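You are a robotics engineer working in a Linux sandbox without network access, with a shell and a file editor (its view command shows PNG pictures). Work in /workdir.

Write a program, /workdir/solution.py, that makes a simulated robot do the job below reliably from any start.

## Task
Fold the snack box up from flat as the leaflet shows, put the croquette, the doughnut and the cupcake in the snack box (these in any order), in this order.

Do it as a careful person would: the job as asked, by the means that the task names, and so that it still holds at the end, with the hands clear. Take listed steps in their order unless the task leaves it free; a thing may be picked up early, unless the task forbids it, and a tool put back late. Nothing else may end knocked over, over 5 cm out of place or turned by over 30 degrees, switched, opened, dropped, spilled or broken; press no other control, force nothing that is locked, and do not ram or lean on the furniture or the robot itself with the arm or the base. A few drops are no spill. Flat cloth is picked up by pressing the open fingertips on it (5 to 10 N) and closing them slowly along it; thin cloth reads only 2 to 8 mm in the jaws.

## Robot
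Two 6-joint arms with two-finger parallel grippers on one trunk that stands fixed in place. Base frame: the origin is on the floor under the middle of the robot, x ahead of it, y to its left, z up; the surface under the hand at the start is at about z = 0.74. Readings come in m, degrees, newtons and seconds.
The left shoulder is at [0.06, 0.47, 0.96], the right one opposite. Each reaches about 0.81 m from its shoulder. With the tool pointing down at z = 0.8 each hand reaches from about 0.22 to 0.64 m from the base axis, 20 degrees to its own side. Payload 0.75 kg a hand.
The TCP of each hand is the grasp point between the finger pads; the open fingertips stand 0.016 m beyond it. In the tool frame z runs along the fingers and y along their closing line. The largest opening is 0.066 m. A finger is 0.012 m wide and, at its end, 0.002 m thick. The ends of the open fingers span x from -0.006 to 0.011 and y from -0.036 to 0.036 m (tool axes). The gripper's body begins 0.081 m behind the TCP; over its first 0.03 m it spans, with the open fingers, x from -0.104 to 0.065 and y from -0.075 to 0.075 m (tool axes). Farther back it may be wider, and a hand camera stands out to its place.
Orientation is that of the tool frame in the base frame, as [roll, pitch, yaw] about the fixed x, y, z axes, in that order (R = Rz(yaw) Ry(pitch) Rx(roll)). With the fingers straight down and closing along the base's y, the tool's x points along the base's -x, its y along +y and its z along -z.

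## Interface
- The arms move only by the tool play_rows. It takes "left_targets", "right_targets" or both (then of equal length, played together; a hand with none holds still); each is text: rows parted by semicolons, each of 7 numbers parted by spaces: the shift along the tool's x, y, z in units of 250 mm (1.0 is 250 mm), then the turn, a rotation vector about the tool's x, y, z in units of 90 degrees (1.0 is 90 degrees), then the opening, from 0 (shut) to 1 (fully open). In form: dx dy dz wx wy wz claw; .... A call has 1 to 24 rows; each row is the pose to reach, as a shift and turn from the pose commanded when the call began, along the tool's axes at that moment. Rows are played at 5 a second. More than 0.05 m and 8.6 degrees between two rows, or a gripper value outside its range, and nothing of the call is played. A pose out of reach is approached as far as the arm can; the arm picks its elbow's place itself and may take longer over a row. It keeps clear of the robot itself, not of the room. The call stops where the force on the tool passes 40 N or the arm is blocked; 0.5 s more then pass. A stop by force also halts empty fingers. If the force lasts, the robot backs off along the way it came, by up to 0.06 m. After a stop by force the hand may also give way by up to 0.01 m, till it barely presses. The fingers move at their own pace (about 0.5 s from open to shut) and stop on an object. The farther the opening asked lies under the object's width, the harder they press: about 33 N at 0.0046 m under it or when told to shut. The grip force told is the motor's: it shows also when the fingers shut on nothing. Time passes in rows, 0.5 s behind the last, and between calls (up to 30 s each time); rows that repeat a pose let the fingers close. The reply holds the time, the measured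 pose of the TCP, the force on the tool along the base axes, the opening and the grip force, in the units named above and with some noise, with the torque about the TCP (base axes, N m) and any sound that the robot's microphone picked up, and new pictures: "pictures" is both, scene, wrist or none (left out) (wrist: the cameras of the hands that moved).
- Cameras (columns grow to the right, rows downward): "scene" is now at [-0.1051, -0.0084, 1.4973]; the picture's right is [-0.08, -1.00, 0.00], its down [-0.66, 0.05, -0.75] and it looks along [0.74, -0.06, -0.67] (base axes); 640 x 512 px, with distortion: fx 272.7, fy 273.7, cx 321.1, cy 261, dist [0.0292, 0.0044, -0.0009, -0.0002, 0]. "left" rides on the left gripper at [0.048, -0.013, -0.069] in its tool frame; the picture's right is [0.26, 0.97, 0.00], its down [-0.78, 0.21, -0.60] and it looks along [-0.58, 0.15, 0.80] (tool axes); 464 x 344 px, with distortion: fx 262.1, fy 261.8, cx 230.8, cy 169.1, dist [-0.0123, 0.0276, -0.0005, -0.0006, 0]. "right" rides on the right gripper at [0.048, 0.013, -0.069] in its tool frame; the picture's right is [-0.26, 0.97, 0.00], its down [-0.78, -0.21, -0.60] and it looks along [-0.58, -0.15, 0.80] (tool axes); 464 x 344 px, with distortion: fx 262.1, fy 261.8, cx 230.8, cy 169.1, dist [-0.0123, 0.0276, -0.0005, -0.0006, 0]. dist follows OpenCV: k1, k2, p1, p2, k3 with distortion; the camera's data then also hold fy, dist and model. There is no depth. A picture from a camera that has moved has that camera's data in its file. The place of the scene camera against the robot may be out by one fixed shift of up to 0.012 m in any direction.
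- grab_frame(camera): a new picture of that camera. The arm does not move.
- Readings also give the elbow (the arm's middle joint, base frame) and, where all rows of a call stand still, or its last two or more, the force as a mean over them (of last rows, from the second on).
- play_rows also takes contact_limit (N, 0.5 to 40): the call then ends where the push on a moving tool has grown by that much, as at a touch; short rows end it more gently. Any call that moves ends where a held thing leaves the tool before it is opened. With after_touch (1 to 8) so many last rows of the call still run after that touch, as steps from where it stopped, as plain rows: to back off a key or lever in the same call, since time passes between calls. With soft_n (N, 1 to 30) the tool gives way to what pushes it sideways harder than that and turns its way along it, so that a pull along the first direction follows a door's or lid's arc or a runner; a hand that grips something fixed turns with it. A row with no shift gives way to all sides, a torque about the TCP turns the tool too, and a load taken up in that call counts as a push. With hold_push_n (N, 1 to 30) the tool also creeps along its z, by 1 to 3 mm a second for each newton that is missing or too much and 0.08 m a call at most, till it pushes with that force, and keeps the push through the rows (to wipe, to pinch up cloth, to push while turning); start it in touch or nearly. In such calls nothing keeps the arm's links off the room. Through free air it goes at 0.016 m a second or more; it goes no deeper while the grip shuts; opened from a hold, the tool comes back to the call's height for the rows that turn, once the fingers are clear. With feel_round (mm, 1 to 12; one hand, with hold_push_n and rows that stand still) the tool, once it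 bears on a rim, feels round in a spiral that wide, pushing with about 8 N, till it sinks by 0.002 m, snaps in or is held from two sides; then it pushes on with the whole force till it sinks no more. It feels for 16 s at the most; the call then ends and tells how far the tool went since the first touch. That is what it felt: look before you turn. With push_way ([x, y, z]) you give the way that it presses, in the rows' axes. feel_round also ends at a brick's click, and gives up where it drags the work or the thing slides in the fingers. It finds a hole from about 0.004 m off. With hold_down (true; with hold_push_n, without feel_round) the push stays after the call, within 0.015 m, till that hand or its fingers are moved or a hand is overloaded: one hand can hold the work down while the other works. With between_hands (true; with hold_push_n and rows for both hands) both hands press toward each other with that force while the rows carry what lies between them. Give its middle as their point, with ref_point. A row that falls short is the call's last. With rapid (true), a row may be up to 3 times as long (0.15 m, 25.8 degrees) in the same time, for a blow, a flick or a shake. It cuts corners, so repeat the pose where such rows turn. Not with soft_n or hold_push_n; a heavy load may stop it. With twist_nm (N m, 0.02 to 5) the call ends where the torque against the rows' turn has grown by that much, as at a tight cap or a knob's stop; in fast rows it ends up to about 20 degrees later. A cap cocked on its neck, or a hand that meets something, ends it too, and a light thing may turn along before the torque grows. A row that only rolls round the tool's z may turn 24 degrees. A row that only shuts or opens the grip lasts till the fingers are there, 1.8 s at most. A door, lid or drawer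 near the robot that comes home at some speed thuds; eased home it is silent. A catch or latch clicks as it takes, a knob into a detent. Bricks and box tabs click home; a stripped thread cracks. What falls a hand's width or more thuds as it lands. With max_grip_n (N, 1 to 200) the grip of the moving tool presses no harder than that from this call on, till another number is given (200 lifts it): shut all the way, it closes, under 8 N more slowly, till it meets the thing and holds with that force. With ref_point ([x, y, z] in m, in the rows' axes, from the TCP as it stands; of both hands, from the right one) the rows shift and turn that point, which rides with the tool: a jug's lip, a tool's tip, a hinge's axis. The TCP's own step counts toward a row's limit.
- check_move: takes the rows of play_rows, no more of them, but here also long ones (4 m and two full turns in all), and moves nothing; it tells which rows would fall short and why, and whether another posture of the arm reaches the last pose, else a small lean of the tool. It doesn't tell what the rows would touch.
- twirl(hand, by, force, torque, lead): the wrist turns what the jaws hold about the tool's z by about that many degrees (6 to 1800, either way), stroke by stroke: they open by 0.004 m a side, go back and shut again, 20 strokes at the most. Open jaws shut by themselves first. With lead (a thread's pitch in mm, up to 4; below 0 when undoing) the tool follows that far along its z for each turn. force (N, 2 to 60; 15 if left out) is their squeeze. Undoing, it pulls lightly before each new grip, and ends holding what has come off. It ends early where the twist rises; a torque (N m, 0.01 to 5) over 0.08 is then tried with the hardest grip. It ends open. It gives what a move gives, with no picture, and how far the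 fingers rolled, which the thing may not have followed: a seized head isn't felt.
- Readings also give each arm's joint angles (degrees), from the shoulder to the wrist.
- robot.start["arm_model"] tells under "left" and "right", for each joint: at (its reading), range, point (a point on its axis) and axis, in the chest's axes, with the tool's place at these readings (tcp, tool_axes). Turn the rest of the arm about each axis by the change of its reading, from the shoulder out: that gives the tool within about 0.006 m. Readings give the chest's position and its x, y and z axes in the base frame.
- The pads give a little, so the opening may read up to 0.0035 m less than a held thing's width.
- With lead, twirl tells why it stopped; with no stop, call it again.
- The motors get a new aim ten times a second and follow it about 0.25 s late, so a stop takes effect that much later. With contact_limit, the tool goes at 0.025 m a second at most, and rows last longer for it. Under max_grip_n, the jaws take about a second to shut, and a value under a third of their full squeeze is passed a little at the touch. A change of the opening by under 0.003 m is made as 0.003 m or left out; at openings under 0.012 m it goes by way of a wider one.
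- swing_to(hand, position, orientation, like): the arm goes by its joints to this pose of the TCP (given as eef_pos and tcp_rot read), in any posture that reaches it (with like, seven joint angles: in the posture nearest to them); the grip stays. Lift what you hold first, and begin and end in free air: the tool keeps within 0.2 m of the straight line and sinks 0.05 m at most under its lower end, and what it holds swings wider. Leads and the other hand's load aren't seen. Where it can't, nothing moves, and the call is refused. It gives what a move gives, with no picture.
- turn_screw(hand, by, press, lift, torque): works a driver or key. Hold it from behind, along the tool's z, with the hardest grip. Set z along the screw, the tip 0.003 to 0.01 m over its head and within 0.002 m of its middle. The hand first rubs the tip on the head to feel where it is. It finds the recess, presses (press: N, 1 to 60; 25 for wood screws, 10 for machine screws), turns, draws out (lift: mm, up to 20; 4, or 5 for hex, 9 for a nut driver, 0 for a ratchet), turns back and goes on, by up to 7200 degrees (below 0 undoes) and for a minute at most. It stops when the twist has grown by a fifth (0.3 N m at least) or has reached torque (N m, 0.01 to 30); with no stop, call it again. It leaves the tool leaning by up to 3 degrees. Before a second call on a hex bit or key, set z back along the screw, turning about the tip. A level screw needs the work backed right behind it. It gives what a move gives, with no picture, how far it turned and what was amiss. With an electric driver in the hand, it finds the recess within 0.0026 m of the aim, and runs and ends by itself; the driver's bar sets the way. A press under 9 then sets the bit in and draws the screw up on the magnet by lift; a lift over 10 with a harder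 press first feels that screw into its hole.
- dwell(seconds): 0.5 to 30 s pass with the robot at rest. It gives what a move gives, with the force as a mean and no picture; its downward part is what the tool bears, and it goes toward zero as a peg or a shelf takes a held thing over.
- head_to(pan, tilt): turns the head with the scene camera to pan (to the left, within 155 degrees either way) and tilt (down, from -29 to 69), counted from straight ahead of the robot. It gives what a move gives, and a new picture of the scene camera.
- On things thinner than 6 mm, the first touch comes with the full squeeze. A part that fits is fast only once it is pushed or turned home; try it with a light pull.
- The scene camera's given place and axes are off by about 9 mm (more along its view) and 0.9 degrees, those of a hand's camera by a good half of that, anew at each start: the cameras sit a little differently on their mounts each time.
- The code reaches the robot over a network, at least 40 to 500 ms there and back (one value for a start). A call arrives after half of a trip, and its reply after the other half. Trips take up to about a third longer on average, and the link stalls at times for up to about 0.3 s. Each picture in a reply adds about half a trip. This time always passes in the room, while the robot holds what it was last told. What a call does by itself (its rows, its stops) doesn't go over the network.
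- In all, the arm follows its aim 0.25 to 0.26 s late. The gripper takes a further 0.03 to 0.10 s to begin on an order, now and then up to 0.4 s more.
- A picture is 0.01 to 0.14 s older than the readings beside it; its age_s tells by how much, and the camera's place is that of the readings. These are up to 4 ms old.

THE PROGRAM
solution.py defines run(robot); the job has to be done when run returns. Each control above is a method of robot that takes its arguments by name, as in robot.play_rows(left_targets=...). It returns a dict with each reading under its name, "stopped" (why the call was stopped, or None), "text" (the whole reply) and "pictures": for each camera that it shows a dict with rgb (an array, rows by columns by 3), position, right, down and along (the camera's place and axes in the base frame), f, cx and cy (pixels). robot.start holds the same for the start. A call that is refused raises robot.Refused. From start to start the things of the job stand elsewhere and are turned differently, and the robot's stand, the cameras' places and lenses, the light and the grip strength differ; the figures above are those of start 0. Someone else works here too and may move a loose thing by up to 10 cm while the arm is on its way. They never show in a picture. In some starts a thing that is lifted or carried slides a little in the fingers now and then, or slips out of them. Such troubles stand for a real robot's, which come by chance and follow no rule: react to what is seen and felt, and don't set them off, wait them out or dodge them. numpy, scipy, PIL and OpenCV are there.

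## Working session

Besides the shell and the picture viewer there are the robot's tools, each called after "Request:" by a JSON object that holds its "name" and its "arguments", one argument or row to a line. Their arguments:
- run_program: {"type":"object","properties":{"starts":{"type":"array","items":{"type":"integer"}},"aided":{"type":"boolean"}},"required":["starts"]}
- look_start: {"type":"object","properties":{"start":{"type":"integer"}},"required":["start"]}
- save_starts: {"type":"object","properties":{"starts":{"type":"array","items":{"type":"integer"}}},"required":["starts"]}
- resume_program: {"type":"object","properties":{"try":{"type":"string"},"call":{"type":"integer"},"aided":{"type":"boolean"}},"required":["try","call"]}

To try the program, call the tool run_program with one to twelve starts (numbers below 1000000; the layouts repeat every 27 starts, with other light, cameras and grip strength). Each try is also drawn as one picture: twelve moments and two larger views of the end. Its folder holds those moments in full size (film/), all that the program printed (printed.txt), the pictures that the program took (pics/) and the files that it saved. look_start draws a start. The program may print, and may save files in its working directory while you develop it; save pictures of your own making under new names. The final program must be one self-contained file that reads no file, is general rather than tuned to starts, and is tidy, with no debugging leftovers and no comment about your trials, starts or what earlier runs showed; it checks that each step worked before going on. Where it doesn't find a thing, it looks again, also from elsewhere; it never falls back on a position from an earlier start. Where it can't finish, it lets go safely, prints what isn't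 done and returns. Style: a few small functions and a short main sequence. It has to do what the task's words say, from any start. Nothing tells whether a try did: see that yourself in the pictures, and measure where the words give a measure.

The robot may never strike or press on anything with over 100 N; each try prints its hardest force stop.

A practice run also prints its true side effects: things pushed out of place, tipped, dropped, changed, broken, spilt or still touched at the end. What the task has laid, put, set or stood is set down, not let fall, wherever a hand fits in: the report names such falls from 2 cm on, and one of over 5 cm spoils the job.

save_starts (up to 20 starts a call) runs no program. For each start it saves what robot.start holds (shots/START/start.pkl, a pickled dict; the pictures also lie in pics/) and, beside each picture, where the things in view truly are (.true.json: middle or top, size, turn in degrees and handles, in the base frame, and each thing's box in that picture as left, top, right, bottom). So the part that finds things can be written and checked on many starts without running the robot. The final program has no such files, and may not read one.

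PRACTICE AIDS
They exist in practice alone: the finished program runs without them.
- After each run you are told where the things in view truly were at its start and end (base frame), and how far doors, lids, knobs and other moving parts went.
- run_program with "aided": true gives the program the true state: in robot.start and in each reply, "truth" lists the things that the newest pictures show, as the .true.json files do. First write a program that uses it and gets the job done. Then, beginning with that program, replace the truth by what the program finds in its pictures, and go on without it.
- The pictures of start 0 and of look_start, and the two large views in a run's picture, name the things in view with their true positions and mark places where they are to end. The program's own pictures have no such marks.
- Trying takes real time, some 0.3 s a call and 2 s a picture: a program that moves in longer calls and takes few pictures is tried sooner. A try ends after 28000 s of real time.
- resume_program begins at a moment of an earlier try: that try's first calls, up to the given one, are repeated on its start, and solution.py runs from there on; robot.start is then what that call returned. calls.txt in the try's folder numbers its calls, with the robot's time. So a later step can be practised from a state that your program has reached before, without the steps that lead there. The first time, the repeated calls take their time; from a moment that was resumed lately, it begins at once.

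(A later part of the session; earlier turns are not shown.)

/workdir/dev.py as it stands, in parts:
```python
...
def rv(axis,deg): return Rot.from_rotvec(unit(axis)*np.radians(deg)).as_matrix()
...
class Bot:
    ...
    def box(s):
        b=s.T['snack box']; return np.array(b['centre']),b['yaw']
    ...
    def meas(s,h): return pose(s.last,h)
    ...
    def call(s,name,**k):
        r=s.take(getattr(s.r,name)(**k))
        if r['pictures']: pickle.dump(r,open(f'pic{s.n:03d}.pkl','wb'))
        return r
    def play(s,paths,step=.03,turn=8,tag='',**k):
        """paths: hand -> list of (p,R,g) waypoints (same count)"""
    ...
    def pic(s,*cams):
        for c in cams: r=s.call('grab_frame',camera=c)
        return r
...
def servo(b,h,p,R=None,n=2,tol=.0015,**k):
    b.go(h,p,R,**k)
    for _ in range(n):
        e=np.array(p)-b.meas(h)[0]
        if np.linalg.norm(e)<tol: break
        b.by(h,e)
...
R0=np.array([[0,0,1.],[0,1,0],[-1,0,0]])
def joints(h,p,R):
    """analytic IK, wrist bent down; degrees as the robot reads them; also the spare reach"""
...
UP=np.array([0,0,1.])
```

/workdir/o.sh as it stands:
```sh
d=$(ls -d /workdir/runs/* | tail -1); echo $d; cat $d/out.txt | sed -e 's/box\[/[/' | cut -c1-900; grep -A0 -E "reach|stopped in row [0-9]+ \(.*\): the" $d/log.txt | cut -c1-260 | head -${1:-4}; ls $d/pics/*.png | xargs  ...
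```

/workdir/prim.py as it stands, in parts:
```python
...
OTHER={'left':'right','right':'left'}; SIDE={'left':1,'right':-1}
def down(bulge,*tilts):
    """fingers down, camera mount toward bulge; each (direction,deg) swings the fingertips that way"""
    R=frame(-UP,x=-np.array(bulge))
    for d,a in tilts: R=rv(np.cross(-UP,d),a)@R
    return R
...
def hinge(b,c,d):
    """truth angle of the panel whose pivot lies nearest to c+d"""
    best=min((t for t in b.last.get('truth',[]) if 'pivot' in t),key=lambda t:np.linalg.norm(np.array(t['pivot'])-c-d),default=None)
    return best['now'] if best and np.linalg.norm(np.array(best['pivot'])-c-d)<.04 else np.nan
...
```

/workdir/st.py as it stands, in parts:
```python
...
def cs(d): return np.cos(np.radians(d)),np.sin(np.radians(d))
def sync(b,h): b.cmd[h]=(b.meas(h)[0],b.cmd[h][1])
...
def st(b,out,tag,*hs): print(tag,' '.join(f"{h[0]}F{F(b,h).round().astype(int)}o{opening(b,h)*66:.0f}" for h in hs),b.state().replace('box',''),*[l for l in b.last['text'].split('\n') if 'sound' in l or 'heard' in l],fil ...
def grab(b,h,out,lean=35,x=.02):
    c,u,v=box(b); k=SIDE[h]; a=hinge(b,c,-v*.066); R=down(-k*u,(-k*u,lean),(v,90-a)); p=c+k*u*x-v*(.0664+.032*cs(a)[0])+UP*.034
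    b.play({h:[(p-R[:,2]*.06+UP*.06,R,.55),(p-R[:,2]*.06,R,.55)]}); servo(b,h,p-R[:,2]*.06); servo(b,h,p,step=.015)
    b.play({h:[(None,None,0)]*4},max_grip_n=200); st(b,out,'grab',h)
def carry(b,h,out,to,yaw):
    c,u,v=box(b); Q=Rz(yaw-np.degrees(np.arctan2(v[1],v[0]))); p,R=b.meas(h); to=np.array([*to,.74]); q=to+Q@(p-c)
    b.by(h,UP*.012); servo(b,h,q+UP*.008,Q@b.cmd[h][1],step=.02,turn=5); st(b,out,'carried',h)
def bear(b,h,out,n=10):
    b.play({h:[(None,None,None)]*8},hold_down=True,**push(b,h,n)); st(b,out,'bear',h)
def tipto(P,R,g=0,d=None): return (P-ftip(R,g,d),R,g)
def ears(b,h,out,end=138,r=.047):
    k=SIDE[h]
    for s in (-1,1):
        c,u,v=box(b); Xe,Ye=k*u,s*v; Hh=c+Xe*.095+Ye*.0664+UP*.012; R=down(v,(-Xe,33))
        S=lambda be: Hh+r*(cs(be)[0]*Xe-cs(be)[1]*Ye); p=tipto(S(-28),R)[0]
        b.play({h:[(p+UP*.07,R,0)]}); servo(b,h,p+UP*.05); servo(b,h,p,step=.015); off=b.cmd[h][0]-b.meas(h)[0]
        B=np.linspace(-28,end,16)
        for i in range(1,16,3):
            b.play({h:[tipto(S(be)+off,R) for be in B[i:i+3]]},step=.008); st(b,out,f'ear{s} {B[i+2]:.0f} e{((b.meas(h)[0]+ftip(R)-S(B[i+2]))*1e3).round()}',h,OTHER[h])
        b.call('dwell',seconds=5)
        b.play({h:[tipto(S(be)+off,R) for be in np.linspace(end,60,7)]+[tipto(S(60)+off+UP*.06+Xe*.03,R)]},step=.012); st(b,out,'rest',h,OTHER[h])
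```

```bash
cd /workdir
python3 - <<'E'
s=open('st.py').read()
s=s.replace("p=tipto(S(-28),R)[0]","p=tipto(S(-48),R)[0]").replace("B=np.linspace(-28,end,16)","B=np.linspace(-48,end,16)").replace("def ears(b,h,out,end=138,r=.047):","def ears(b,h,out,end=138,r=.047,sides=(-1,1)):").replace("    for s in (-1,1):\n        c,u,v=box(b); Xe","    for s in sides:\n        c,u,v=box(b); Xe")
s+='''
def raise_end(b,h,out,lift=12):
    o=OTHER[h]; k=SIDE[h]; c,u,v=box(b); Xe=k*u; A=c+Xe*.0982; piv=c-Xe*.0982
    sync(b,o); p0,R0=b.cmd[o]
    def held(t): Q=rv(np.cross(Xe,UP),t); return (piv+Q@(p0-piv),Q@R0,0)
    R=down(v,(-Xe,40)); T=lambda x,z,R=R: tipto(A+Xe*x/1e3+UP*z/1e3,R)
    b.play({h:[T(135,90)],o:[held(lift)]},turn=4); servo(b,o,held(lift)[0]); d=b.cmd[o][0]-held(lift)[0]; st(b,out,'tilted',h,o)
    servo(b,h,T(125,28)[0],step=.015); off=b.cmd[h][0]-b.meas(h)[0]; T0=T; T=lambda *a: (T0(*a)[0]+off,*T0(*a)[1:]); st(b,out,'low',h,o)
    for x,t in [(90,lift),(75,lift*.6),(60,lift*.2),(50,0)]:
        p,Rh,g=held(t); b.play({h:[T(x,28)],o:[(p+d*t/lift,Rh,0)]},step=.005); st(b,out,f'x{x}',h,o)
    bear(b,o,out)
    for x in (30,15,3):
        b.play({h:[T(x,33)]},step=.006); st(b,out,f'x{x}',h,o)
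def roll_end(b,h,out):
    o=OTHER[h]; k=SIDE[h]; c,u,v=box(b); Xe=k*u; A=c+Xe*.0982; off=np.zeros(3)
    def T(x,z,lean,w=0): p,R,g=tipto(A+Xe*x/1e3+UP*z/1e3,down(v,(-Xe,lean)),w/66,-Xe); return (p+off,R,g)
    off=b.cmd[h][0]-T(3,33,40)[0]
    for q in [(4,60,35),(4,88,30),(-8,88,30),(-22,82,25),(-33,70,22),(-38,58,20),(-38,56,18,60),(-36,42,14,48),(-30,30,10,36),(-20,20,6,26),(-12,16,2,16),(-5,16,0,0)]:
        b.play({h:[T(*q)]*2},step=.006,turn=4); st(b,out,f'{q}',h,o)
    b.call('dwell',seconds=2); st(b,out,'dw',h,o)
    b.play({h:[T(-14,18,0,28),T(-14,90,0,28)]},step=.012); st(b,out,'rest',h,o)
'''
open('st.py','w').write(s)
E
cat > solution.py <<'E'
import sys; sys.path.insert(0,'/workdir')
from st import *
def run(robot):
    b=Bot(robot); out=open('out.txt','w'); b.g={'left':0,'right':0}
    b.pic('scene'); bear(b,'left',out)
    ears(b,'right',out,sides=(-1,)); raise_end(b,'right',out); b.pic('scene'); roll_end(b,'right',out); b.pic('scene')
E
python3 fake.py 16 | tail -5; tail -2 runs/045_start16/calls.txt
```

```text
call 29 right [60 69 22  9 70 65] spare2
call 38 right [62 77 11  0 91 68] spare-40
fake ok
205 324.0 s play_rows
206 324.1 s grab_frame
```

Request:
{"name": "resume_program", "arguments": {
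  "try": "045_start16",
  "call": 205,
  "aided": true
}}

```text
start 16: the program crashed; ended at 352 s after 16 calls; force stops 1, the hardest at 41 N; side effects: snack box back is still touched; snack box does not stay where it was left; picture: runs/046_start16/film.png
truly, at the start (base frame, m): snack box middle [0.371, 0.198, 0.741], turned 84.0 degrees; croquette middle [0.377, -0.23, 0.759], turned 78.0 degrees; snack box inside top [0.367, 0.199, 0.743], turned 84.0 degrees; doughnut middle [0.46, -0.247, 0.756], turned 78.0 degrees; cupcake middle [0.546, -0.265, 0.763], turned 78.0 degrees; snack box left outer wall middle [0.357, 0.077, 0.741], turned to 0.0 degrees (shut 90.0, open 0.0); snack box back wall middle [0.281, 0.209, 0.741], turned to 0.0 degrees (shut 90.0, open 0.0); snack box left back ear middle [0.268, 0.085, 0.741], turned to 0.0 degrees (shut 90.0, open 0.0); snack box left wall top middle [0.354, 0.05, 0.741], turned to 0.0 degrees (shut 90.0, open 0.0); snack box left inner wall middle [0.351, 0.023, 0.741], turned to 0.0 degrees (shut 90.0, open 0.0); snack box front wall middle [0.461, 0.188, 0.741], turned to 0.0 degrees (shut 90.0, open 0.0); snack box left front ear middle [0.446, 0.065, 0.741], turned to 0.0 degrees (shut 90.0, open 0.0); snack box right outer wall middle [0.385, 0.32, 0.741], turned to 0.0 degrees (shut 90.0, open 0.0); snack box right back ear middle [0.296, 0.332, 0.741], turned to 0.0 degrees (shut 90.0, open 0.0); cake tray middle [0.46, -0.247, 0.746], turned 78.0 degrees; snack box right wall top middle [0.388, 0.347, 0.741], turned to 0.0 degrees (shut 90.0, open 0.0)
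truly, at the end (base frame, m): snack box middle [0.383, 0.144, 0.748], turned 90.0 degrees; croquette middle [0.377, -0.23, 0.759], turned 78.0 degrees; snack box inside top [0.379, 0.144, 0.749], turned 90.0 degrees; doughnut middle [0.46, -0.247, 0.756], turned 78.0 degrees; cupcake middle [0.546, -0.265, 0.763], turned 78.0 degrees; snack box back wall middle [0.311, 0.145, 0.771], turned to 77.0 degrees (shut 90.0, open 0.0); snack box left inner wall middle [0.383, -0.033, 0.758], turned to -0.0 degrees (shut 90.0, open 0.0); snack box right back ear middle [0.311, 0.269, 0.763], turned to -1.2 degrees (shut 90.0, open 0.0); snack box left wall top middle [0.383, -0.006, 0.756], turned to 0.0 degrees (shut 90.0, open 0.0); snack box left back ear middle [0.339, 0.042, 0.782], turned to 74.2 degrees (shut 90.0, open 0.0); snack box right outer wall middle [0.383, 0.266, 0.742], turned to 2.2 degrees (shut 90.0, open 0.0); snack box left outer wall middle [0.383, 0.021, 0.754], turned to 0.2 degrees (shut 90.0, open 0.0); snack box left front ear middle [0.427, 0.047, 0.783], turned to 82.9 degrees (shut 90.0, open 0.0); snack box front wall middle [0.456, 0.145, 0.771], turned to 75.3 degrees (shut 90.0, open 0.0); snack box right wall top middle [0.383, 0.293, 0.741], turned to 1.0 degrees (shut 90.0, open 0.0); snack box right inner wall middle [0.383, 0.32, 0.741], turned to -0.0 degrees (shut 90.0, open 0.0)
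truly, parts that move: snack box left outer wall turns from 90 (shut) to 0 (open) degrees: 0 at the start, 0 to 0.9 on the way, 0.2 at the end; snack box back wall turns from 90 (shut) to 0 (open) degrees: 0 at the start, 0 to 79.1 on the way, 77 at the end; snack box left back ear turns from 90 (shut) to 0 (open) degrees: 0 at the start, -3.5 to 128 on the way, 74.2 at the end; snack box left wall top turns from 90 (shut) to 0 (open) degrees: 0 at the start, -0.1 to 0 on the way, 0 at the end; snack box left inner wall turns from 90 (shut) to 0 (open) degrees: 0 at the start, -0.1 to 0 on the way, -0 at the end; snack box front wall turns from 90 (shut) to 0 (open) degrees: 0 at the start, 0 to 83.1 on the way, 75.3 at the end; snack box left front ear turns from 90 (shut) to 0 (open) degrees: 0 at the start, -0.9 to 142.3 on the way, 82.9 at the end; snack box right outer wall turns from 90 (shut) to 0 (open) degrees: 0 at the start, 0 to 2.2 on the way, 2.2 at the end
out of reach
```

```bash
cd /workdir; ./o.sh
```

```text
/workdir/runs/046_start16
bear lF[-2  3 10]o2 [0.385, 0.146, 0.742] y91 t0 F75 B76 lfe83 lbe-2 rbe-1
ear-1 -11 e[-8.  5.  1.] rF[-3 -3  1]o0 lF[-2  2 11]o2 [0.385, 0.145, 0.742] y91 t0 F75 B77 lfe83 lbe21 rbe-1
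ear-1 26 e[-7.  3.  1.] rF[-3 -2  1]o0 lF[-2  4 11]o2 [0.385, 0.145, 0.742] y91 t0 F75 B77 lfe83 lbe43 rbe-1
ear-1 64 e[-5.  3. -1.] rF[-4 -4  1]o0 lF[-2  3 10]o2 [0.385, 0.145, 0.742] y91 t0 F75 B77 lfe83 lbe70 rbe-1
ear-1 101 e[ 1.  1. -1.] rF[-3 -5  2]o0 lF[-1  3 11]o2 [0.386, 0.145, 0.742] y91 t0 F75 B77 lfe83 lbe98 rbe-1
ear-1 138 e[ 2. -2. -1.] rF[-3 -5  2]o0 lF[-3  1 10]o2 [0.386, 0.145, 0.742] y91 t0 F75 B77 lfe83 lbe127 rbe-1
rest rF[ 3  3 -1]o0 lF[-3  3 14]o2 [0.386, 0.145, 0.742] y91 t0 F75 B77 lfe83 lbe74 rbe-1
      ['left hand out of reach, approached as far as the arm can: row 3 (row 3: joint 6 at its end (1 is at the shoulder); short by 0.004 m and 3.0 degrees)']
248_scene.png 
```

```bash
cd /workdir; cat > reach.py <<'E'
from st import *
def marg(h,L):
    Q=[joints(h,p,R) for p,R in L]; q=np.array([x[0] for x in Q]); sp=min(x[1] for x in Q)*1e3
    m={'sp':sp/2,'J2':70-q[:,1].max(),'J6lo':q[:,4].min()-5,'J6':126-q[:,4].max(),'J7':175-np.abs(np.unwrap(q[:,5],period=360)).max(),'J5':175-np.abs(q[:,3]).max()}
    k=min(m,key=m.get); return f"{k:>4}{m[k]:4.0f}"
def holder(h,c,u,v,s,lean,tilt,x=.02):
    k=SIDE[h]; R=down(-k*u,(-k*u,lean),(-s*v,10)); p=c+k*u*x+s*v*.072+UP*.034; Q=rv(np.cross(-k*u,UP),tilt); piv=c+k*u*.098
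    return [(p,R),(p-R[:,2]*.06,R),(piv+Q@(p-piv),Q@R)]
def earp(h,c,u,v,f):
    k=SIDE[h]; Xe=k*u; R=down(f*v,(-Xe,33)); return [tipto(c+Xe*.095+s*v*.0664+UP*.012+.047*(cs(be)[0]*Xe-cs(be)[1]*s*v),R)[:2] for s in (1,-1) for be in (-48,0,60,100,140)]
def flap(h,c,u,v,f,Q):
    Xe=SIDE[h]*u; A=c+Xe*.0982; return [tipto(A+Xe*x/1e3+UP*z/1e3,down(f*v,(-Xe,l)),w/66,-Xe)[:2] for x,z,l,w in Q]
RA=[(125,28,40,0),(3,33,40,0)]; RO=[(4,88,30,0),(-38,58,20,0),(-30,30,10,36),(-5,16,0,0),(-14,70,0,28)]
print('          | Lhold near far | Rhold near35 near45 | Rears Rraise Rroll | Lears(f+,f-) Lraise Lroll')
for cx in (.36,.40,.44):
  for cy in (.04,.10,.16,.2):
    for yaw in (0,-20):
      u=Rz(yaw)@Y; v=Rz(yaw)@X; c=np.array([cx,cy,.74])
      print(f'{cx:.2f} {cy:.2f} {yaw:3d}',marg('left',holder('left',c,u,v,-1,35,12)),marg('left',holder('left',c,u,v,1,35,12)),'|',marg('right',holder('right',c,u,v,-1,35,12)),marg('right',holder('right',c,u,v,-1,45,0,.04)),'|',marg('right',earp('right',c,u,v,1)),marg('right',flap('right',c,u,v,1,RA)),marg('right',flap('right',c,u,v,1,RO)),'|',marg('left',earp('left',c,u,v,1)),marg('left',earp('left',c,u,v,-1)),marg('left',flap('left',c,u,v,1,RA+RO)),marg('left',flap('left',c,u,v,-1,RA+RO)))
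E
python3 reach.py; python3 -c "
import pickle
for c,r,t,h in pickle.load(open('runs/046_start16/rec.pkl','rb'))[-2:]: print(r['left_joint angles'])"
```

```text
          | Lhold near far | Rhold near35 near45 | Rears Rraise Rroll | Lears(f+,f-) Lraise Lroll
0.36 0.04   0   J7   7   J2  23 | J6lo   5 J6lo  14 | J6lo  14 J6lo  25   J2  24 | J6lo  19   J7   6 J6lo  29   J7 -53
0.36 0.04 -20 J6lo  22   J2  12 | J6lo   6 J6lo   8 | J6lo  -1 J6lo   8 J6lo  15 |   J2  16   J7   9   J2  30   J7 -31
0.36 0.10   0   J7   1   J2  28 | J6lo   8 J6lo   8 | J6lo  13 J6lo  23   J2  14 | J6lo  22   J7  17 J6lo  31   J7 -48
0.36 0.10 -20   J7  15   J2  19 | J6lo   5 J6lo   3 | J6lo  -3 J6lo   3   J2  17 |   J2  20   J7  17   J2  32   J7 -25
0.36 0.16   0   J7  -3   J2  31 | J6lo   5 J6lo   6 |   J2   9   J2  24   J2  -8 | J6lo  25 J6lo  25 J6lo  29   J7 -41
0.36 0.16 -20   J7  10   J2  23 | J6lo   9 J6lo   7 | J6lo   4 J6lo   4   J2  -5 |   J2  23   J2  24   J2  32   J7 -19
0.36 0.20   0   J7  -5   J2  33 |   J2   8 J6lo   7 |   J2  -3   J2  18   sp -23 | J6lo  27 J6lo  27 J6lo  28   J7 -36
0.36 0.20 -20   J7   7   J2  25 |   J2  -3   J2  10 | J6lo  10 J6lo   3   sp -18 |   J2  24   J2  25   J2  32   J7 -14
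0.40 0.04   0 J6lo  10   J2  17 | J6lo   9 J6lo  15 | J6lo  17 J6lo  29   J2  19 | J6lo  21   J7   1   J2  30   J7 -50
0.40 0.04 -20 J6lo  26   J2   3 | J6lo   5 J6lo   4 | J6lo  -1 J6lo   9 J6lo  19 |   J2   8   J7   5   J2  25   J7 -28
0.40 0.10   0   J7  10   J2  22 | J6lo  10 J6lo  11 |   J2  13   J2  26   J2   7 | J6lo  24   J7  12 J6lo  35   J7 -44
0.40 0.10 -20   J7  22   J2  12 | J6lo   1 J6lo  -0 | J6lo   1 J6lo   6   J2  11 |   J2  13   J7  13   J2  27   J7 -22
0.40 0.16   0   J7   5   J2  26 | J6lo   9 J6lo  10 |   J2   1   J2  20   sp -15 | J6lo  27   J7  20 J6lo  33   J7 -38
0.40 0.16 -20   J7  16   J2  16 |   J2   7 J6lo   5 | J6lo   7 J6lo   8   sp  -9 |   J2  16   J2  17   J2  27   J7 -16
0.40 0.20   0   J7   3   J2  28 |   J2   3   J2  11 |   J2 -11   J2  14   sp -32 | J6lo  30   J7  23 J6lo  32   J7 -33
0.40 0.20 -20   J7  13   J2  19 |   J2 -11   J2   7 |   J2   4 J6lo   4   sp -27 |   J2  18   J2  18   J2  26   J7 -11
0.44 0.04   0 J6lo  13   J2  10 | J6lo  14 J6lo  17 |   J2  12   J2  28   J2  13 |   J2  19   J7  -3   J2  25   J7 -47
0.44 0.04 -20 J6lo  30   J2 -12 |   J5  -3   J7  -0 | J6lo   2 J6lo  12   J2  17 |   J2 -11   J2  -8   J2  20   J7 -25
0.44 0.10   0 J6lo  15   J2  16 | J6lo  13 J6lo  14 |   J2   4   J2  22   J2  -8 |   J2  22   J7   7   J2  31   J7 -41
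0.44 0.10 -20   J7  28   J2   2 | J6lo  -1 J6lo  -3 | J6lo   4 J6lo  10   J2   3 |   J2   2   J2   4   J2  21   J7 -19
0.44 0.16   0   J7  13   J2  20 |   J2   9   J2  14 |   J2 -11   J2  14   sp -27 |   J2  24   J7  14   J2  36   J7 -35
0.44 0.16 -20   J7  22   J2   9 |   J2   2 J6lo   5 |   J2   7 J6lo   9   sp -20 |   J2   7   J2   8   J2  21   J7 -13
0.44 0.20   0   J7  11   J2  22 |   J2  -7   J2   7 |   sp -21   J2   7   sp -43 |   J2  25   J7  18   J2  36   J7 -30
0.44 0.20 -20   J7  19   J2  11 |   J2 -11   J2   3 |   J2 -11 J6lo   7   sp -37 |   J2   9   J2  10   J2  20   J7  -9
[41.2, 24.4, 0.0, 134.5, 127.4, 22.6, -172.2]
[38.6, 24.8, 0.0, 136.5, 128.2, 29.7, -175.3]
```

```bash
cd /workdir
python3 - <<'E'
s=open('st.py').read()
s=s.replace("""c,u,v=box(b); k=SIDE[h]; a=hinge(b,c,-v*.066); R=down(-k*u,(-k*u,lean),(v,90-a)); p=c+k*u*x-v*(.0664+.032*cs(a)[0])+UP*.034""",
"""c,u,v=box(b); k=SIDE[h]; a=hinge(b,c,k*v*.066); R=down(-k*u,(-k*u,lean),(-k*v,90-a)); p=c+k*u*x+k*v*(.0664+.032*cs(a)[0])+UP*.034""")
s+='''
def letgo(b,h):
    p,R=b.meas(h); sync(b,h); b.play({h:[(None,None,.5),(p-R[:,2]*.04+UP*.05,None,.5)]},step=.015)
'''
open('st.py','w').write(s)
E
cat > solution.py <<'E'
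import sys; sys.path.insert(0,'/workdir')
from st import *
def run(robot):
    b=Bot(robot); out=open('out.txt','w'); b.g={'left':0,'right':0}
    b.pic('scene'); letgo(b,'left'); grab(b,'left',out); carry(b,'left',out,[.38,.095],0); bear(b,'left',out)
    raise_end(b,'right',out); b.pic('scene'); roll_end(b,'right',out); b.pic('scene')
E
tail -3 runs/046_start16/calls.txt
```

```text
219 347.4 s dwell
220 350.6 s play_rows
221 351.8 s play_rows
```

Request:
{"name": "resume_program", "arguments": {
  "try": "046_start16",
  "call": 220,
  "aided": true
}}

```text
start 16: the program ran to its end; ended at 410 s after 45 calls; force stops 0; side effects: snack box front is still touched; picture: runs/047_start16/film.png
truly, at the start (base frame, m): snack box middle [0.371, 0.198, 0.741], turned 84.0 degrees; croquette middle [0.377, -0.23, 0.759], turned 78.0 degrees; snack box inside top [0.367, 0.199, 0.743], turned 84.0 degrees; doughnut middle [0.46, -0.247, 0.756], turned 78.0 degrees; cupcake middle [0.546, -0.265, 0.763], turned 78.0 degrees; snack box left outer wall middle [0.357, 0.077, 0.741], turned to 0.0 degrees (shut 90.0, open 0.0); snack box back wall middle [0.281, 0.209, 0.741], turned to 0.0 degrees (shut 90.0, open 0.0); snack box left back ear middle [0.268, 0.085, 0.741], turned to 0.0 degrees (shut 90.0, open 0.0); snack box left wall top middle [0.354, 0.05, 0.741], turned to 0.0 degrees (shut 90.0, open 0.0); snack box left inner wall middle [0.351, 0.023, 0.741], turned to 0.0 degrees (shut 90.0, open 0.0); snack box front wall middle [0.461, 0.188, 0.741], turned to 0.0 degrees (shut 90.0, open 0.0); snack box left front ear middle [0.446, 0.065, 0.741], turned to 0.0 degrees (shut 90.0, open 0.0); snack box right outer wall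 middle [0.385, 0.32, 0.741], turned to 0.0 degrees (shut 90.0, open 0.0); snack box right back ear middle [0.296, 0.332, 0.741], turned to 0.0 degrees (shut 90.0, open 0.0); cake tray middle [0.46, -0.247, 0.746], turned 78.0 degrees; snack box right wall top middle [0.388, 0.347, 0.741], turned to 0.0 degrees (shut 90.0, open 0.0)
truly, at the end (base frame, m): snack box middle [0.385, 0.092, 0.742], turned 88.0 degrees; croquette middle [0.377, -0.23, 0.759], turned 78.0 degrees; snack box inside top [0.381, 0.092, 0.743], turned 88.0 degrees; doughnut middle [0.46, -0.247, 0.756], turned 78.0 degrees; cupcake middle [0.546, -0.265, 0.763], turned 78.0 degrees; snack box front wall middle [0.457, 0.09, 0.765], turned to 77.7 degrees (shut 90.0, open 0.0); snack box left back ear middle [0.338, -0.009, 0.77], turned to 74.0 degrees (shut 90.0, open 0.0); snack box left front ear middle [0.426, -0.007, 0.77], turned to 83.0 degrees (shut 90.0, open 0.0); snack box left outer wall middle [0.382, -0.03, 0.742], turned to 0.9 degrees (shut 90.0, open 0.0); snack box left wall top middle [0.381, -0.057, 0.742], turned to 0.5 degrees (shut 90.0, open 0.0); snack box right front ear middle [0.461, 0.215, 0.764], turned to -0.7 degrees (shut 90.0, open 0.0); snack box left inner wall middle [0.38, -0.084, 0.743], turned to 0.2 degrees (shut 90.0, open 0.0); snack box right outer wall middle [0.389, 0.215, 0.742], turned to 0.9 degrees (shut 90.0, open 0.0); snack box back wall middle [0.313, 0.094, 0.765], turned to 76.6 degrees (shut 90.0, open 0.0); snack box right wall top middle [0.39, 0.242, 0.742], turned to 0.7 degrees (shut 90.0, open 0.0); snack box right inner wall middle [0.39, 0.269, 0.743], turned to -0.0 degrees (shut 90.0, open 0.0)
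truly, parts that move: snack box left outer wall turns from 90 (shut) to 0 (open) degrees: 0 at the start, 0 to 1.4 on the way, 0.9 at the end; snack box back wall turns from 90 (shut) to 0 (open) degrees: 0 at the start, 0 to 77.1 on the way, 76.6 at the end; snack box left back ear turns from 90 (shut) to 0 (open) degrees: 0 at the start, -1.6 to 128 on the way, 74 at the end; snack box left wall top turns from 90 (shut) to 0 (open) degrees: 0 at the start, 0 to 0.5 on the way, 0.5 at the end; snack box left inner wall turns from 90 (shut) to 0 (open) degrees: 0 at the start, 0 to 0.2 on the way, 0.2 at the end; snack box front wall turns from 90 (shut) to 0 (open) degrees: 0 at the start, 0 to 78.1 on the way, 77.7 at the end; snack box left front ear turns from 90 (shut) to 0 (open) degrees: 0 at the start, 0 to 87.5 on the way, 83 at the end; snack box right outer wall turns from 90 (shut) to 0 (open) degrees: 0 at the start, 0 to 2.2 on the way, 0.9 at the end
```

```bash
cd /workdir; ./o.sh
```

```text
/workdir/runs/047_start16
grab lF[-3  1  1]o2 [0.384, 0.147, 0.742] y90 t0 F77 B77 lfe83 lbe74 rfe-1
carried lF[-2  3  1]o2 [0.382, 0.094, 0.746] y89 t4 F74 B77 lfe83 lbe74 rfe-1
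bear lF[-5  5 13]o2 [0.383, 0.091, 0.742] y90 t0 F77 B77 lfe83 lbe74 rfe-1
tilted rF[ 2  2 -2]o0 lF[ 0  1 -3]o2 [0.38, 0.103, 0.75] y87 t4 F73 B77 lfe83 lbe74 rfe-1 ro1 rt1
low rF[-3 -2  2]o0 lF[ 1  0 -3]o2 [0.38, 0.103, 0.751] y87 t5 F73 B77 lfe83 lbe74 rfe-1 ro1 rt1
x90 rF[-2 -2  2]o0 lF[ 0  0 -3]o2 [0.381, 0.103, 0.751] y87 t5 F72 B77 lfe83 lbe74 rfe-1 ro1 rt1
x75 rF[-2 -2  2]o0 lF[-2  1  1]o2 [0.381, 0.103, 0.747] y87 t2 F75 B77 lfe83 lbe74 rfe-1 lo1 ro1 rt1
x60 rF[-2 -3  1]o0 lF[-3  3  3]o2 [0.384, 0.098, 0.743] y87 t1 F77 B77 lfe83 lbe74 rfe-1 lo1 ro1 rt1
x50 rF[-3 -3  2]o0 lF[-4  5  9]o2 [0.384, 0.096, 0.742] y88 t0 F77 B77 lfe83 lbe74 rfe-1 lo1 ro1 rt1
bear lF[-5  6 11]o2 [0.384, 0.095, 0.742] y88 t0 F77 B77 lfe83 lbe74 rfe-1 lo1 ro1 rt1
x30 rF[-2 -2  1]o0 lF[-4  5 11]o2 [0.384, 0.095, 0.742] y88 t0 F77 B77 lfe83 lbe74 rfe-1 lo1 ro1 rt1
x15 rF[-3 -4  1]o0 lF[-5  5 11]o2 [0.384, 0.095, 0.742] y88 t0 F77 B77 lfe83 lbe74 rfe-1 lo1 ro1 rt1
x3 rF[-3 -3  2]o0 lF[-4  5 10]o2 [0.384, 0.095, 0.742] y88 t0 F77 B77 lfe83 lbe74 rfe-1 lo1 ro1 rt1
(4, 60, 35) rF[ 0 -1 -2]o0 lF[-3  5 10]o2 [0.384, 0.094, 0.742] y88 t0 F77 B77 lfe83 lbe74 rfe-1 rbe-1 lo1 ro1 rt1
(4, 88, 30) rF[ 0  1 -2]o0 lF[-4  5 10]o2 [0.385, 0.094, 0.742] y88 t0 F77 B77 lfe83 lbe74 rfe-1 rbe-1 lo1 ro1 rt1
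(-8, 88, 30) rF[-3 -4  2]o0 lF[-3  5 10]o2 [0.385, 0.094, 0.742] y88 t0 F77 B77 lfe83 lbe74 rfe-1 rbe-1 lo1 ro1 rt1
(-22, 82, 25) rF[-3 -5  0]o0 lF[-2  5 10]o2 [0.385, 0.094, 0.742] y88 t0 F77 B77 lfe83 lbe74 rfe-1 rbe-1 lo1 ro1 rt1
(-33, 70, 22) rF[-3 -5  0]o0 lF[-3  4 10]o2 [0.385, 0.094, 0.742] y88 t0 F77 B77 lfe83 lbe74 rfe-1 rbe-1 lo1 ro1 rt1
(-38, 58, 20) rF[-4 -5  1]o0 lF[-2  4 10]o2 [0.385, 0.094, 0.742] y88 t0 F77 B77 lfe83 lbe74 rfe-1 rbe-1 lo1 ro1 rt1
(-38, 56, 18, 60) rF[ 4  5 -2]o60 lF[-2  4 10]o2 [0.385, 0.094, 0.742] y88 t0 F77 B77 lfe83 lbe74 rfe-1 rbe-1 lo1 ro1 rt1
(-36, 42, 14, 48) rF[-2 -3  1]o48 lF[-2  4 10]o2 [0.385, 0.093, 0.742] y88 t0 F77 B77 lfe83 lbe74 rfe-1 rbe-1 lo1 ro1 rt1
(-30, 30, 10, 36) rF[-3 -4  2]o36 lF[-2  4 10]o2 [0.385, 0.093, 0.742] y88 t0 F77 B77 lfe83 lbe74 rfe-1 rbe-1 lo1 ro1 rt1
(-20, 20, 6, 26) rF[-3 -4  1]o26 lF[-3  4 10]o2 [0.385, 0.093, 0.742] y88 t0 F77 B77 lfe83 lbe74 rfe-1 rbe-1 lo1 ro1 rt1
(-12, 16, 2, 16) rF[-4 -5  1]o16 lF[-2  3 10]o2 [0.385, 0.093, 0.742] y88 t0 F77 B77 lfe83 lbe74 rfe-1 rbe-1 lo1 ro1 rt1
(-5, 16, 0, 0) rF[-2 -4  0]o2 lF[-2  3 11]o2 [0.385, 0.093, 0.742] y88 t0 F78 B77 lfe87 lbe74 rfe-1 rbe-1 lo1 ro1 rt1
dw rF[-3 -4  1]o1 lF[-2  4 10]o2 [0.385, 0.093, 0.742] y88 t0 F78 B77 lfe88 lbe74 rfe-1 rbe-1 lo1 ro1 rt1
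rest rF[ 0  0 -2]o28 lF[-1  3 10]o2 [0.385, 0.092, 0.742] y88 t0 F78 B77 lfe83 lbe74 rfe-1 rbe-1 lo1 ro1 rt1
266_scene.png 296_scene.png 312_scene.png 
```

```bash
cd /workdir
python3 - <<'E'
s=open('st.py').read()
s=s.replace("def raise_end(b,h,out,lift=12):","def raise_end(b,h,out,tail=.2):").replace("piv=c-Xe*.0982","piv=c-Xe*tail; lift=np.degrees(.068/(.2+tail))")
open('st.py','w').write(s)
E
cat > solution.py <<'E'
import sys; sys.path.insert(0,'/workdir')
from st import *
def run(robot):
    b=Bot(robot); out=open('out.txt','w'); b.g={'left':0,'right':0}
    b.pic('scene'); bear(b,'left',out)
    raise_end(b,'right',out); b.pic('scene'); roll_end(b,'right',out); b.pic('scene')
E
grep -n "bear\|#1[0-4] " runs/047_start16/log.txt | cut -c1-150
```

```text
10:#10  l:[461 166 775] e[-4  7 -6] F[-3  1  1] o2 r:[360  -8 817] e[-3 -1 -8] F[ 2  3 -2] o0 | box[0.384, 0.147, 0.742] y90 t0 F77 B77 lfe83 lbe74 rf
11:#11  l:[458 167 775] e[ -7   9 -19] F[ 1 -1 -3] o2 r:[360  -8 817] e[-3 -1 -8] F[ 1  2 -3] o0 | box[0.381, 0.148, 0.742] y90 t0 F76 B77 lfe83 lbe74
12:#12  l:[450 122 775] e[-7  8 -8] F[-3  2  1] o2 r:[360  -8 817] e[-3 -1 -8] F[ 1  3 -2] o0 | box[0.373, 0.103, 0.742] y89 t0 F77 B77 lfe83 lbe74 rf
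13:#13  l:[459 114 783] e[-4  8 -7] F[-4  2  1] o2 r:[360  -8 817] e[-3 -1 -8] F[ 1  2 -1] o0 | box[0.382, 0.095, 0.746] y89 t4 F74 B77 lfe83 lbe74 rf
14:#14  l:[459 114 783] e[-2  8 -7] F[-2  3  1] o2 r:[360  -8 817] e[-3 -1 -8] F[ 1  1 -2] o0 | box[0.382, 0.094, 0.746] y89 t4 F74 B77 lfe83 lbe74 rf
```

Request:
{"name": "resume_program", "arguments": {
  "try": "047_start16",
  "call": 231,
  "aided": true
}}

```text
start 16: the program crashed; ended at 401 s after 28 calls; force stops 0; side effects: snack box front is still touched; picture: runs/048_start16/film.png
truly, at the start (base frame, m): snack box middle [0.371, 0.198, 0.741], turned 84.0 degrees; croquette middle [0.377, -0.23, 0.759], turned 78.0 degrees; snack box inside top [0.367, 0.199, 0.743], turned 84.0 degrees; doughnut middle [0.46, -0.247, 0.756], turned 78.0 degrees; cupcake middle [0.546, -0.265, 0.763], turned 78.0 degrees; snack box left outer wall middle [0.357, 0.077, 0.741], turned to 0.0 degrees (shut 90.0, open 0.0); snack box back wall middle [0.281, 0.209, 0.741], turned to 0.0 degrees (shut 90.0, open 0.0); snack box left back ear middle [0.268, 0.085, 0.741], turned to 0.0 degrees (shut 90.0, open 0.0); snack box left wall top middle [0.354, 0.05, 0.741], turned to 0.0 degrees (shut 90.0, open 0.0); snack box left inner wall middle [0.351, 0.023, 0.741], turned to 0.0 degrees (shut 90.0, open 0.0); snack box front wall middle [0.461, 0.188, 0.741], turned to 0.0 degrees (shut 90.0, open 0.0); snack box left front ear middle [0.446, 0.065, 0.741], turned to 0.0 degrees (shut 90.0, open 0.0); snack box right outer wall middle [0.385, 0.32, 0.741], turned to 0.0 degrees (shut 90.0, open 0.0); snack box right back ear middle [0.296, 0.332, 0.741], turned to 0.0 degrees (shut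 90.0, open 0.0); cake tray middle [0.46, -0.247, 0.746], turned 78.0 degrees; snack box right wall top middle [0.388, 0.347, 0.741], turned to 0.0 degrees (shut 90.0, open 0.0)
truly, at the end (base frame, m): snack box middle [0.392, 0.15, 0.742], turned 89.0 degrees; croquette middle [0.377, -0.23, 0.759], turned 78.0 degrees; snack box inside top [0.388, 0.15, 0.743], turned 89.0 degrees; doughnut middle [0.46, -0.247, 0.756], turned 78.0 degrees; cupcake middle [0.546, -0.265, 0.763], turned 78.0 degrees; snack box front wall middle [0.464, 0.149, 0.765], turned to 77.7 degrees (shut 90.0, open 0.0); snack box left outer wall middle [0.391, 0.027, 0.742], turned to 0.0 degrees (shut 90.0, open 0.0); snack box left front ear middle [0.434, 0.051, 0.77], turned to 82.9 degrees (shut 90.0, open 0.0); snack box left back ear middle [0.345, 0.041, 0.769], turned to 59.9 degrees (shut 90.0, open 0.0); snack box left wall top middle [0.391, 0.001, 0.744], turned to 51.0 degrees (shut 90.0, open 0.0); snack box left inner wall middle [0.391, -0.015, 0.766], turned to 2.5 degrees (shut 90.0, open 0.0); snack box right front ear middle [0.465, 0.273, 0.764], turned to -0.7 degrees (shut 90.0, open 0.0); snack box back wall middle [0.321, 0.15, 0.765], turned to 78.4 degrees (shut 90.0, open 0.0); snack box right outer wall middle [0.394, 0.272, 0.742], turned to 0.9 degrees (shut 90.0, open 0.0); snack box right wall top middle [0.394, 0.3, 0.742], turned to 1.3 degrees (shut 90.0, open 0.0); snack box right inner wall middle [0.394, 0.326, 0.744], turned to 0.9 degrees (shut 90.0, open 0.0)
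truly, parts that move: snack box left outer wall turns from 90 (shut) to 0 (open) degrees: 0 at the start, 0 to 12.7 on the way, 0 at the end; snack box back wall turns from 90 (shut) to 0 (open) degrees: 0 at the start, 0 to 78.4 on the way, 78.4 at the end; snack box left back ear turns from 90 (shut) to 0 (open) degrees: 0 at the start, 0 to 74.2 on the way, 59.9 at the end; snack box left wall top turns from 90 (shut) to 0 (open) degrees: 0 at the start, 0 to 95.7 on the way, 51 at the end; snack box left inner wall turns from 90 (shut) to 0 (open) degrees: 0 at the start, 0 to 15.2 on the way, 2.5 at the end; snack box front wall turns from 90 (shut) to 0 (open) degrees: 0 at the start, 0 to 77.7 on the way, 77.7 at the end; snack box left front ear turns from 90 (shut) to 0 (open) degrees: 0 at the start, 0 to 82.9 on the way, 82.9 at the end; snack box right outer wall turns from 90 (shut) to 0 (open) degrees: 0 at the start, 0 to 2.2 on the way, 0.9 at the end
out of reach
```

```bash
cd /workdir; ./o.sh | sed 's/ rfe-1//; s/ rbe-1//'
```

```text
/workdir/runs/048_start16
bear lF[-5  4 12]o2 [0.385, 0.144, 0.742] y90 t0 F77 B77 lfe83 lbe74
tilted rF[ 3  2 -1]o0 lF[ 0  0 -2]o2 [0.385, 0.15, 0.767] y88 t9 F70 B77 lfe83 lbe74 ro1 rt1 ri1
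low rF[-3 -2  1]o0 lF[ 0 -1 -1]o2 [0.385, 0.151, 0.767] y88 t9 F70 B77 lfe83 lbe74 ro1 rt1
x90 rF[-3 -3  1]o0 lF[ 1 -1 -2]o2 [0.386, 0.151, 0.768] y88 t9 F70 B77 lfe83 lbe74 ro1 rt1 ri1
x75 rF[-3 -5  1]o0 lF[-2  3  2]o2 [0.392, 0.155, 0.755] y89 t8 F70 B77 lfe83 lbe74 lo6 lt3 li2 ro1 rt1 ri1
x60 rF[-5 -9  3]o0 lF[-2  5  3]o2 [0.392, 0.16, 0.744] y89 t1 F77 B77 lfe83 lbe74 lo13 lt10 li10 ro1 rt1 ri1
x50 rF[ -5 -10   4]o0 lF[-4  9 10]o2 [0.396, 0.161, 0.742] y89 t0 F77 B77 lfe83 lbe74 lo2 lt26 li15 ro1 rt1 ri1
bear lF[-2  9 10]o2 [0.396, 0.161, 0.742] y89 t0 F77 B77 lfe83 lbe74 lo1 lt30 li15 ro1 rt1 ri1
x30 rF[-3 -6  2]o0 lF[-2 10 10]o2 [0.396, 0.161, 0.742] y89 t0 F77 B77 lfe83 lbe74 lo9 lt49 li13 ro1 rt1 ri1
x15 rF[-2 -6  2]o0 lF[-3  8 11]o2 [0.396, 0.161, 0.742] y89 t0 F77 B77 lfe83 lbe74 lo9 lt75 li13 ro1 rt1 ri1
x3 rF[-2 -5  3]o0 lF[-1  6 10]o2 [0.396, 0.16, 0.742] y89 t0 F77 B77 lfe83 lbe74 lo10 lt96 li13 ro1 rt1 ri1
(4, 60, 35) rF[ 0 -1 -3]o0 lF[-1  7  9]o2 [0.396, 0.16, 0.742] y89 t0 F77 B77 lfe83 lbe74 lo8 lt95 li10 ro1 rt1 ri1
(4, 88, 30) rF[ 0  0 -3]o0 lF[-2  4 10]o2 [0.392, 0.151, 0.742] y89 t0 F78 B77 lfe83 lbe74 lt51 li2 ro1 rt1 ri1
(-8, 88, 30) rF[-3 -5  1]o0 lF[-1  4 11]o2 [0.392, 0.151, 0.742] y89 t0 F78 B77 lfe83 lbe74 lt51 li2 ro1 rt1 ri1
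(-22, 82, 25) rF[-3 -7  0]o0 lF[-1  4 11]o2 [0.392, 0.15, 0.742] y89 t0 F78 B77 lfe83 lbe74 lt51 li2 ro1 rt1 ri1
(-33, 70, 22) rF[-4 -6  0]o0 lF[-1  4 11]o2 [0.392, 0.15, 0.742] y89 t0 F78 B77 lfe83 lbe74 lt51 li2 ro1 rt1 ri1
(-38, 58, 20) rF[-4 -6  0]o0 lF[-3  4 11]o2 [0.392, 0.15, 0.742] y89 t0 F78 B77 lfe83 lbe74 lt51 li2 ro1 rt1 ri1
(-38, 56, 18, 60) rF[ 4  6 -2]o60 lF[-1  5 11]o2 [0.392, 0.15, 0.742] y89 t0 F78 B78 lfe83 lbe60 lt51 li2 ro1 rt1 ri1
(-36, 42, 14, 48) rF[-4 -7  1]o48 lF[-2  4 10]o2 [0.392, 0.15, 0.742] y89 t0 F78 B78 lfe83 lbe60 lt51 li2 ro1 rt1 ri1
(-30, 30, 10, 36) rF[-4 -7  1]o36 lF[-1  4 11]o2 [0.392, 0.15, 0.742] y89 t0 F78 B78 lfe83 lbe60 lt51 li2 ro1 rt1 ri1
(-20, 20, 6, 26) rF[-2 -2  1]o26 lF[ 0  4 10]o2 [0.392, 0.15, 0.742] y89 t0 F78 B78 lfe83 lbe60 lt51 li2 ro1 rt1 ri1
      ['right hand out of reach, approached as far as the arm can: row 2 (row 2: joint 2 at its end (1 is at the shoulder); short by 0.003 m and 3.0 degrees)']
279_scene.png 296_scene.png 
```

```bash
cd /workdir
python3 - <<'E'
s=open('st.py').read()
a=s.index("    for x,t in [(90,lift)"); b=s.index("def roll_end")
s=s[:a]+'''    for t,phi,eng in [(1,lift-3,42),(.75,17,41),(.5,25,39),(.25,33,36),(0,40,32)]:
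        t*=lift; e=(.0982+tail)*1e3*cs(t)[1]*.9; x=102*cs(phi)[0]-eng*cs(61)[0]+2; z=e+102*cs(phi)[1]-eng*cs(61)[1]
        p,Rh,g=held(t); b.play({h:[T(x,max(z,24))],o:[(p+d*t/lift,Rh,0)]},step=.005); st(b,out,f'x{x:.0f} z{z:.0f}',h,o)
    bear(b,o,out)
    for x,z in ((46,46),(28,46),(15,40),(3,33)):
        b.play({h:[T(x,z)]},step=.006); st(b,out,f'x{x}',h,o)
'''+s[b:]
s=s.replace("R=down(v,(-Xe,40))","R=down(v,(-Xe,42))").replace("T(3,33,40)","T(3,33,42)").replace("T(125,28)","T(125,24)")
open('st.py','w').write(s)
E
python3 fake.py 16 | tail -2
```

```text
call 25 right [61 77 11  5 81 67] spare-10
fake ok
```

Request:
{"name": "resume_program", "arguments": {
  "try": "047_start16",
  "call": 234,
  "aided": true
}}

```text
start 16: the program ran to its end; ended at 412 s after 34 calls; force stops 0; side effects: snack box front is still touched; picture: runs/049_start16/film.png
truly, at the start (base frame, m): snack box middle [0.371, 0.198, 0.741], turned 84.0 degrees; croquette middle [0.377, -0.23, 0.759], turned 78.0 degrees; snack box inside top [0.367, 0.199, 0.743], turned 84.0 degrees; doughnut middle [0.46, -0.247, 0.756], turned 78.0 degrees; cupcake middle [0.546, -0.265, 0.763], turned 78.0 degrees; snack box left outer wall middle [0.357, 0.077, 0.741], turned to 0.0 degrees (shut 90.0, open 0.0); snack box back wall middle [0.281, 0.209, 0.741], turned to 0.0 degrees (shut 90.0, open 0.0); snack box left back ear middle [0.268, 0.085, 0.741], turned to 0.0 degrees (shut 90.0, open 0.0); snack box left wall top middle [0.354, 0.05, 0.741], turned to 0.0 degrees (shut 90.0, open 0.0); snack box left inner wall middle [0.351, 0.023, 0.741], turned to 0.0 degrees (shut 90.0, open 0.0); snack box front wall middle [0.461, 0.188, 0.741], turned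 to 0.0 degrees (shut 90.0, open 0.0); snack box left front ear middle [0.446, 0.065, 0.741], turned to 0.0 degrees (shut 90.0, open 0.0); snack box right outer wall middle [0.385, 0.32, 0.741], turned to 0.0 degrees (shut 90.0, open 0.0); snack box right back ear middle [0.296, 0.332, 0.741], turned to 0.0 degrees (shut 90.0, open 0.0); cake tray middle [0.46, -0.247, 0.746], turned 78.0 degrees; snack box right wall top middle [0.388, 0.347, 0.741], turned to 0.0 degrees (shut 90.0, open 0.0)
truly, at the end (base frame, m): snack box middle [0.388, 0.096, 0.742], turned 89.0 degrees; croquette middle [0.377, -0.23, 0.759], turned 78.0 degrees; snack box inside top [0.384, 0.096, 0.743], turned 89.0 degrees; doughnut middle [0.46, -0.247, 0.756], turned 78.0 degrees; cupcake middle [0.546, -0.265, 0.763], turned 78.0 degrees; snack box front wall middle [0.46, 0.095, 0.765], turned to 77.8 degrees (shut 90.0, open 0.0); snack box left back ear middle [0.34, -0.012, 0.769], turned to 61.3 degrees (shut 90.0, open 0.0); snack box left front ear middle [0.43, -0.004, 0.77], turned to 80.6 degrees (shut 90.0, open 0.0); snack box left inner wall middle [0.385, -0.066, 0.77], turned to 2.3 degrees (shut 90.0, open 0.0); snack box left outer wall middle [0.386, -0.026, 0.742], turned to 2.1 degrees (shut 90.0, open 0.0); snack box left wall top middle [0.386, -0.052, 0.746], turned to 55.7 degrees (shut 90.0, open 0.0); snack box right front ear middle [0.462, 0.219, 0.764], turned to -0.7 degrees (shut 90.0, open 0.0); snack box right outer wall middle [0.391, 0.218, 0.742], turned to 1.0 degrees (shut 90.0, open 0.0); snack box back wall middle [0.317, 0.097, 0.765], turned to 77.7 degrees (shut 90.0, open 0.0); snack box right wall top middle [0.391, 0.246, 0.743], turned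 to 1.3 degrees (shut 90.0, open 0.0); snack box right inner wall middle [0.392, 0.273, 0.744], turned to 1.0 degrees (shut 90.0, open 0.0)
truly, parts that move: snack box left outer wall turns from 90 (shut) to 0 (open) degrees: 0 at the start, 0 to 14.7 on the way, 2.1 at the end; snack box back wall turns from 90 (shut) to 0 (open) degrees: 0 at the start, 0 to 77.7 on the way, 77.7 at the end; snack box left back ear turns from 90 (shut) to 0 (open) degrees: 0 at the start, 0 to 74.2 on the way, 61.3 at the end; snack box left wall top turns from 90 (shut) to 0 (open) degrees: 0 at the start, 0 to 107.1 on the way, 55.7 at the end; snack box left inner wall turns from 90 (shut) to 0 (open) degrees: 0 at the start, 0 to 15.3 on the way, 2.3 at the end; snack box front wall turns from 90 (shut) to 0 (open) degrees: 0 at the start, 0 to 79.6 on the way, 77.8 at the end; snack box left front ear turns from 90 (shut) to 0 (open) degrees: 0 at the start, 0 to 82.9 on the way, 80.6 at the end; snack box right outer wall turns from 90 (shut) to 0 (open) degrees: 0 at the start, 0 to 2.2 on the way, 1 at the end
```

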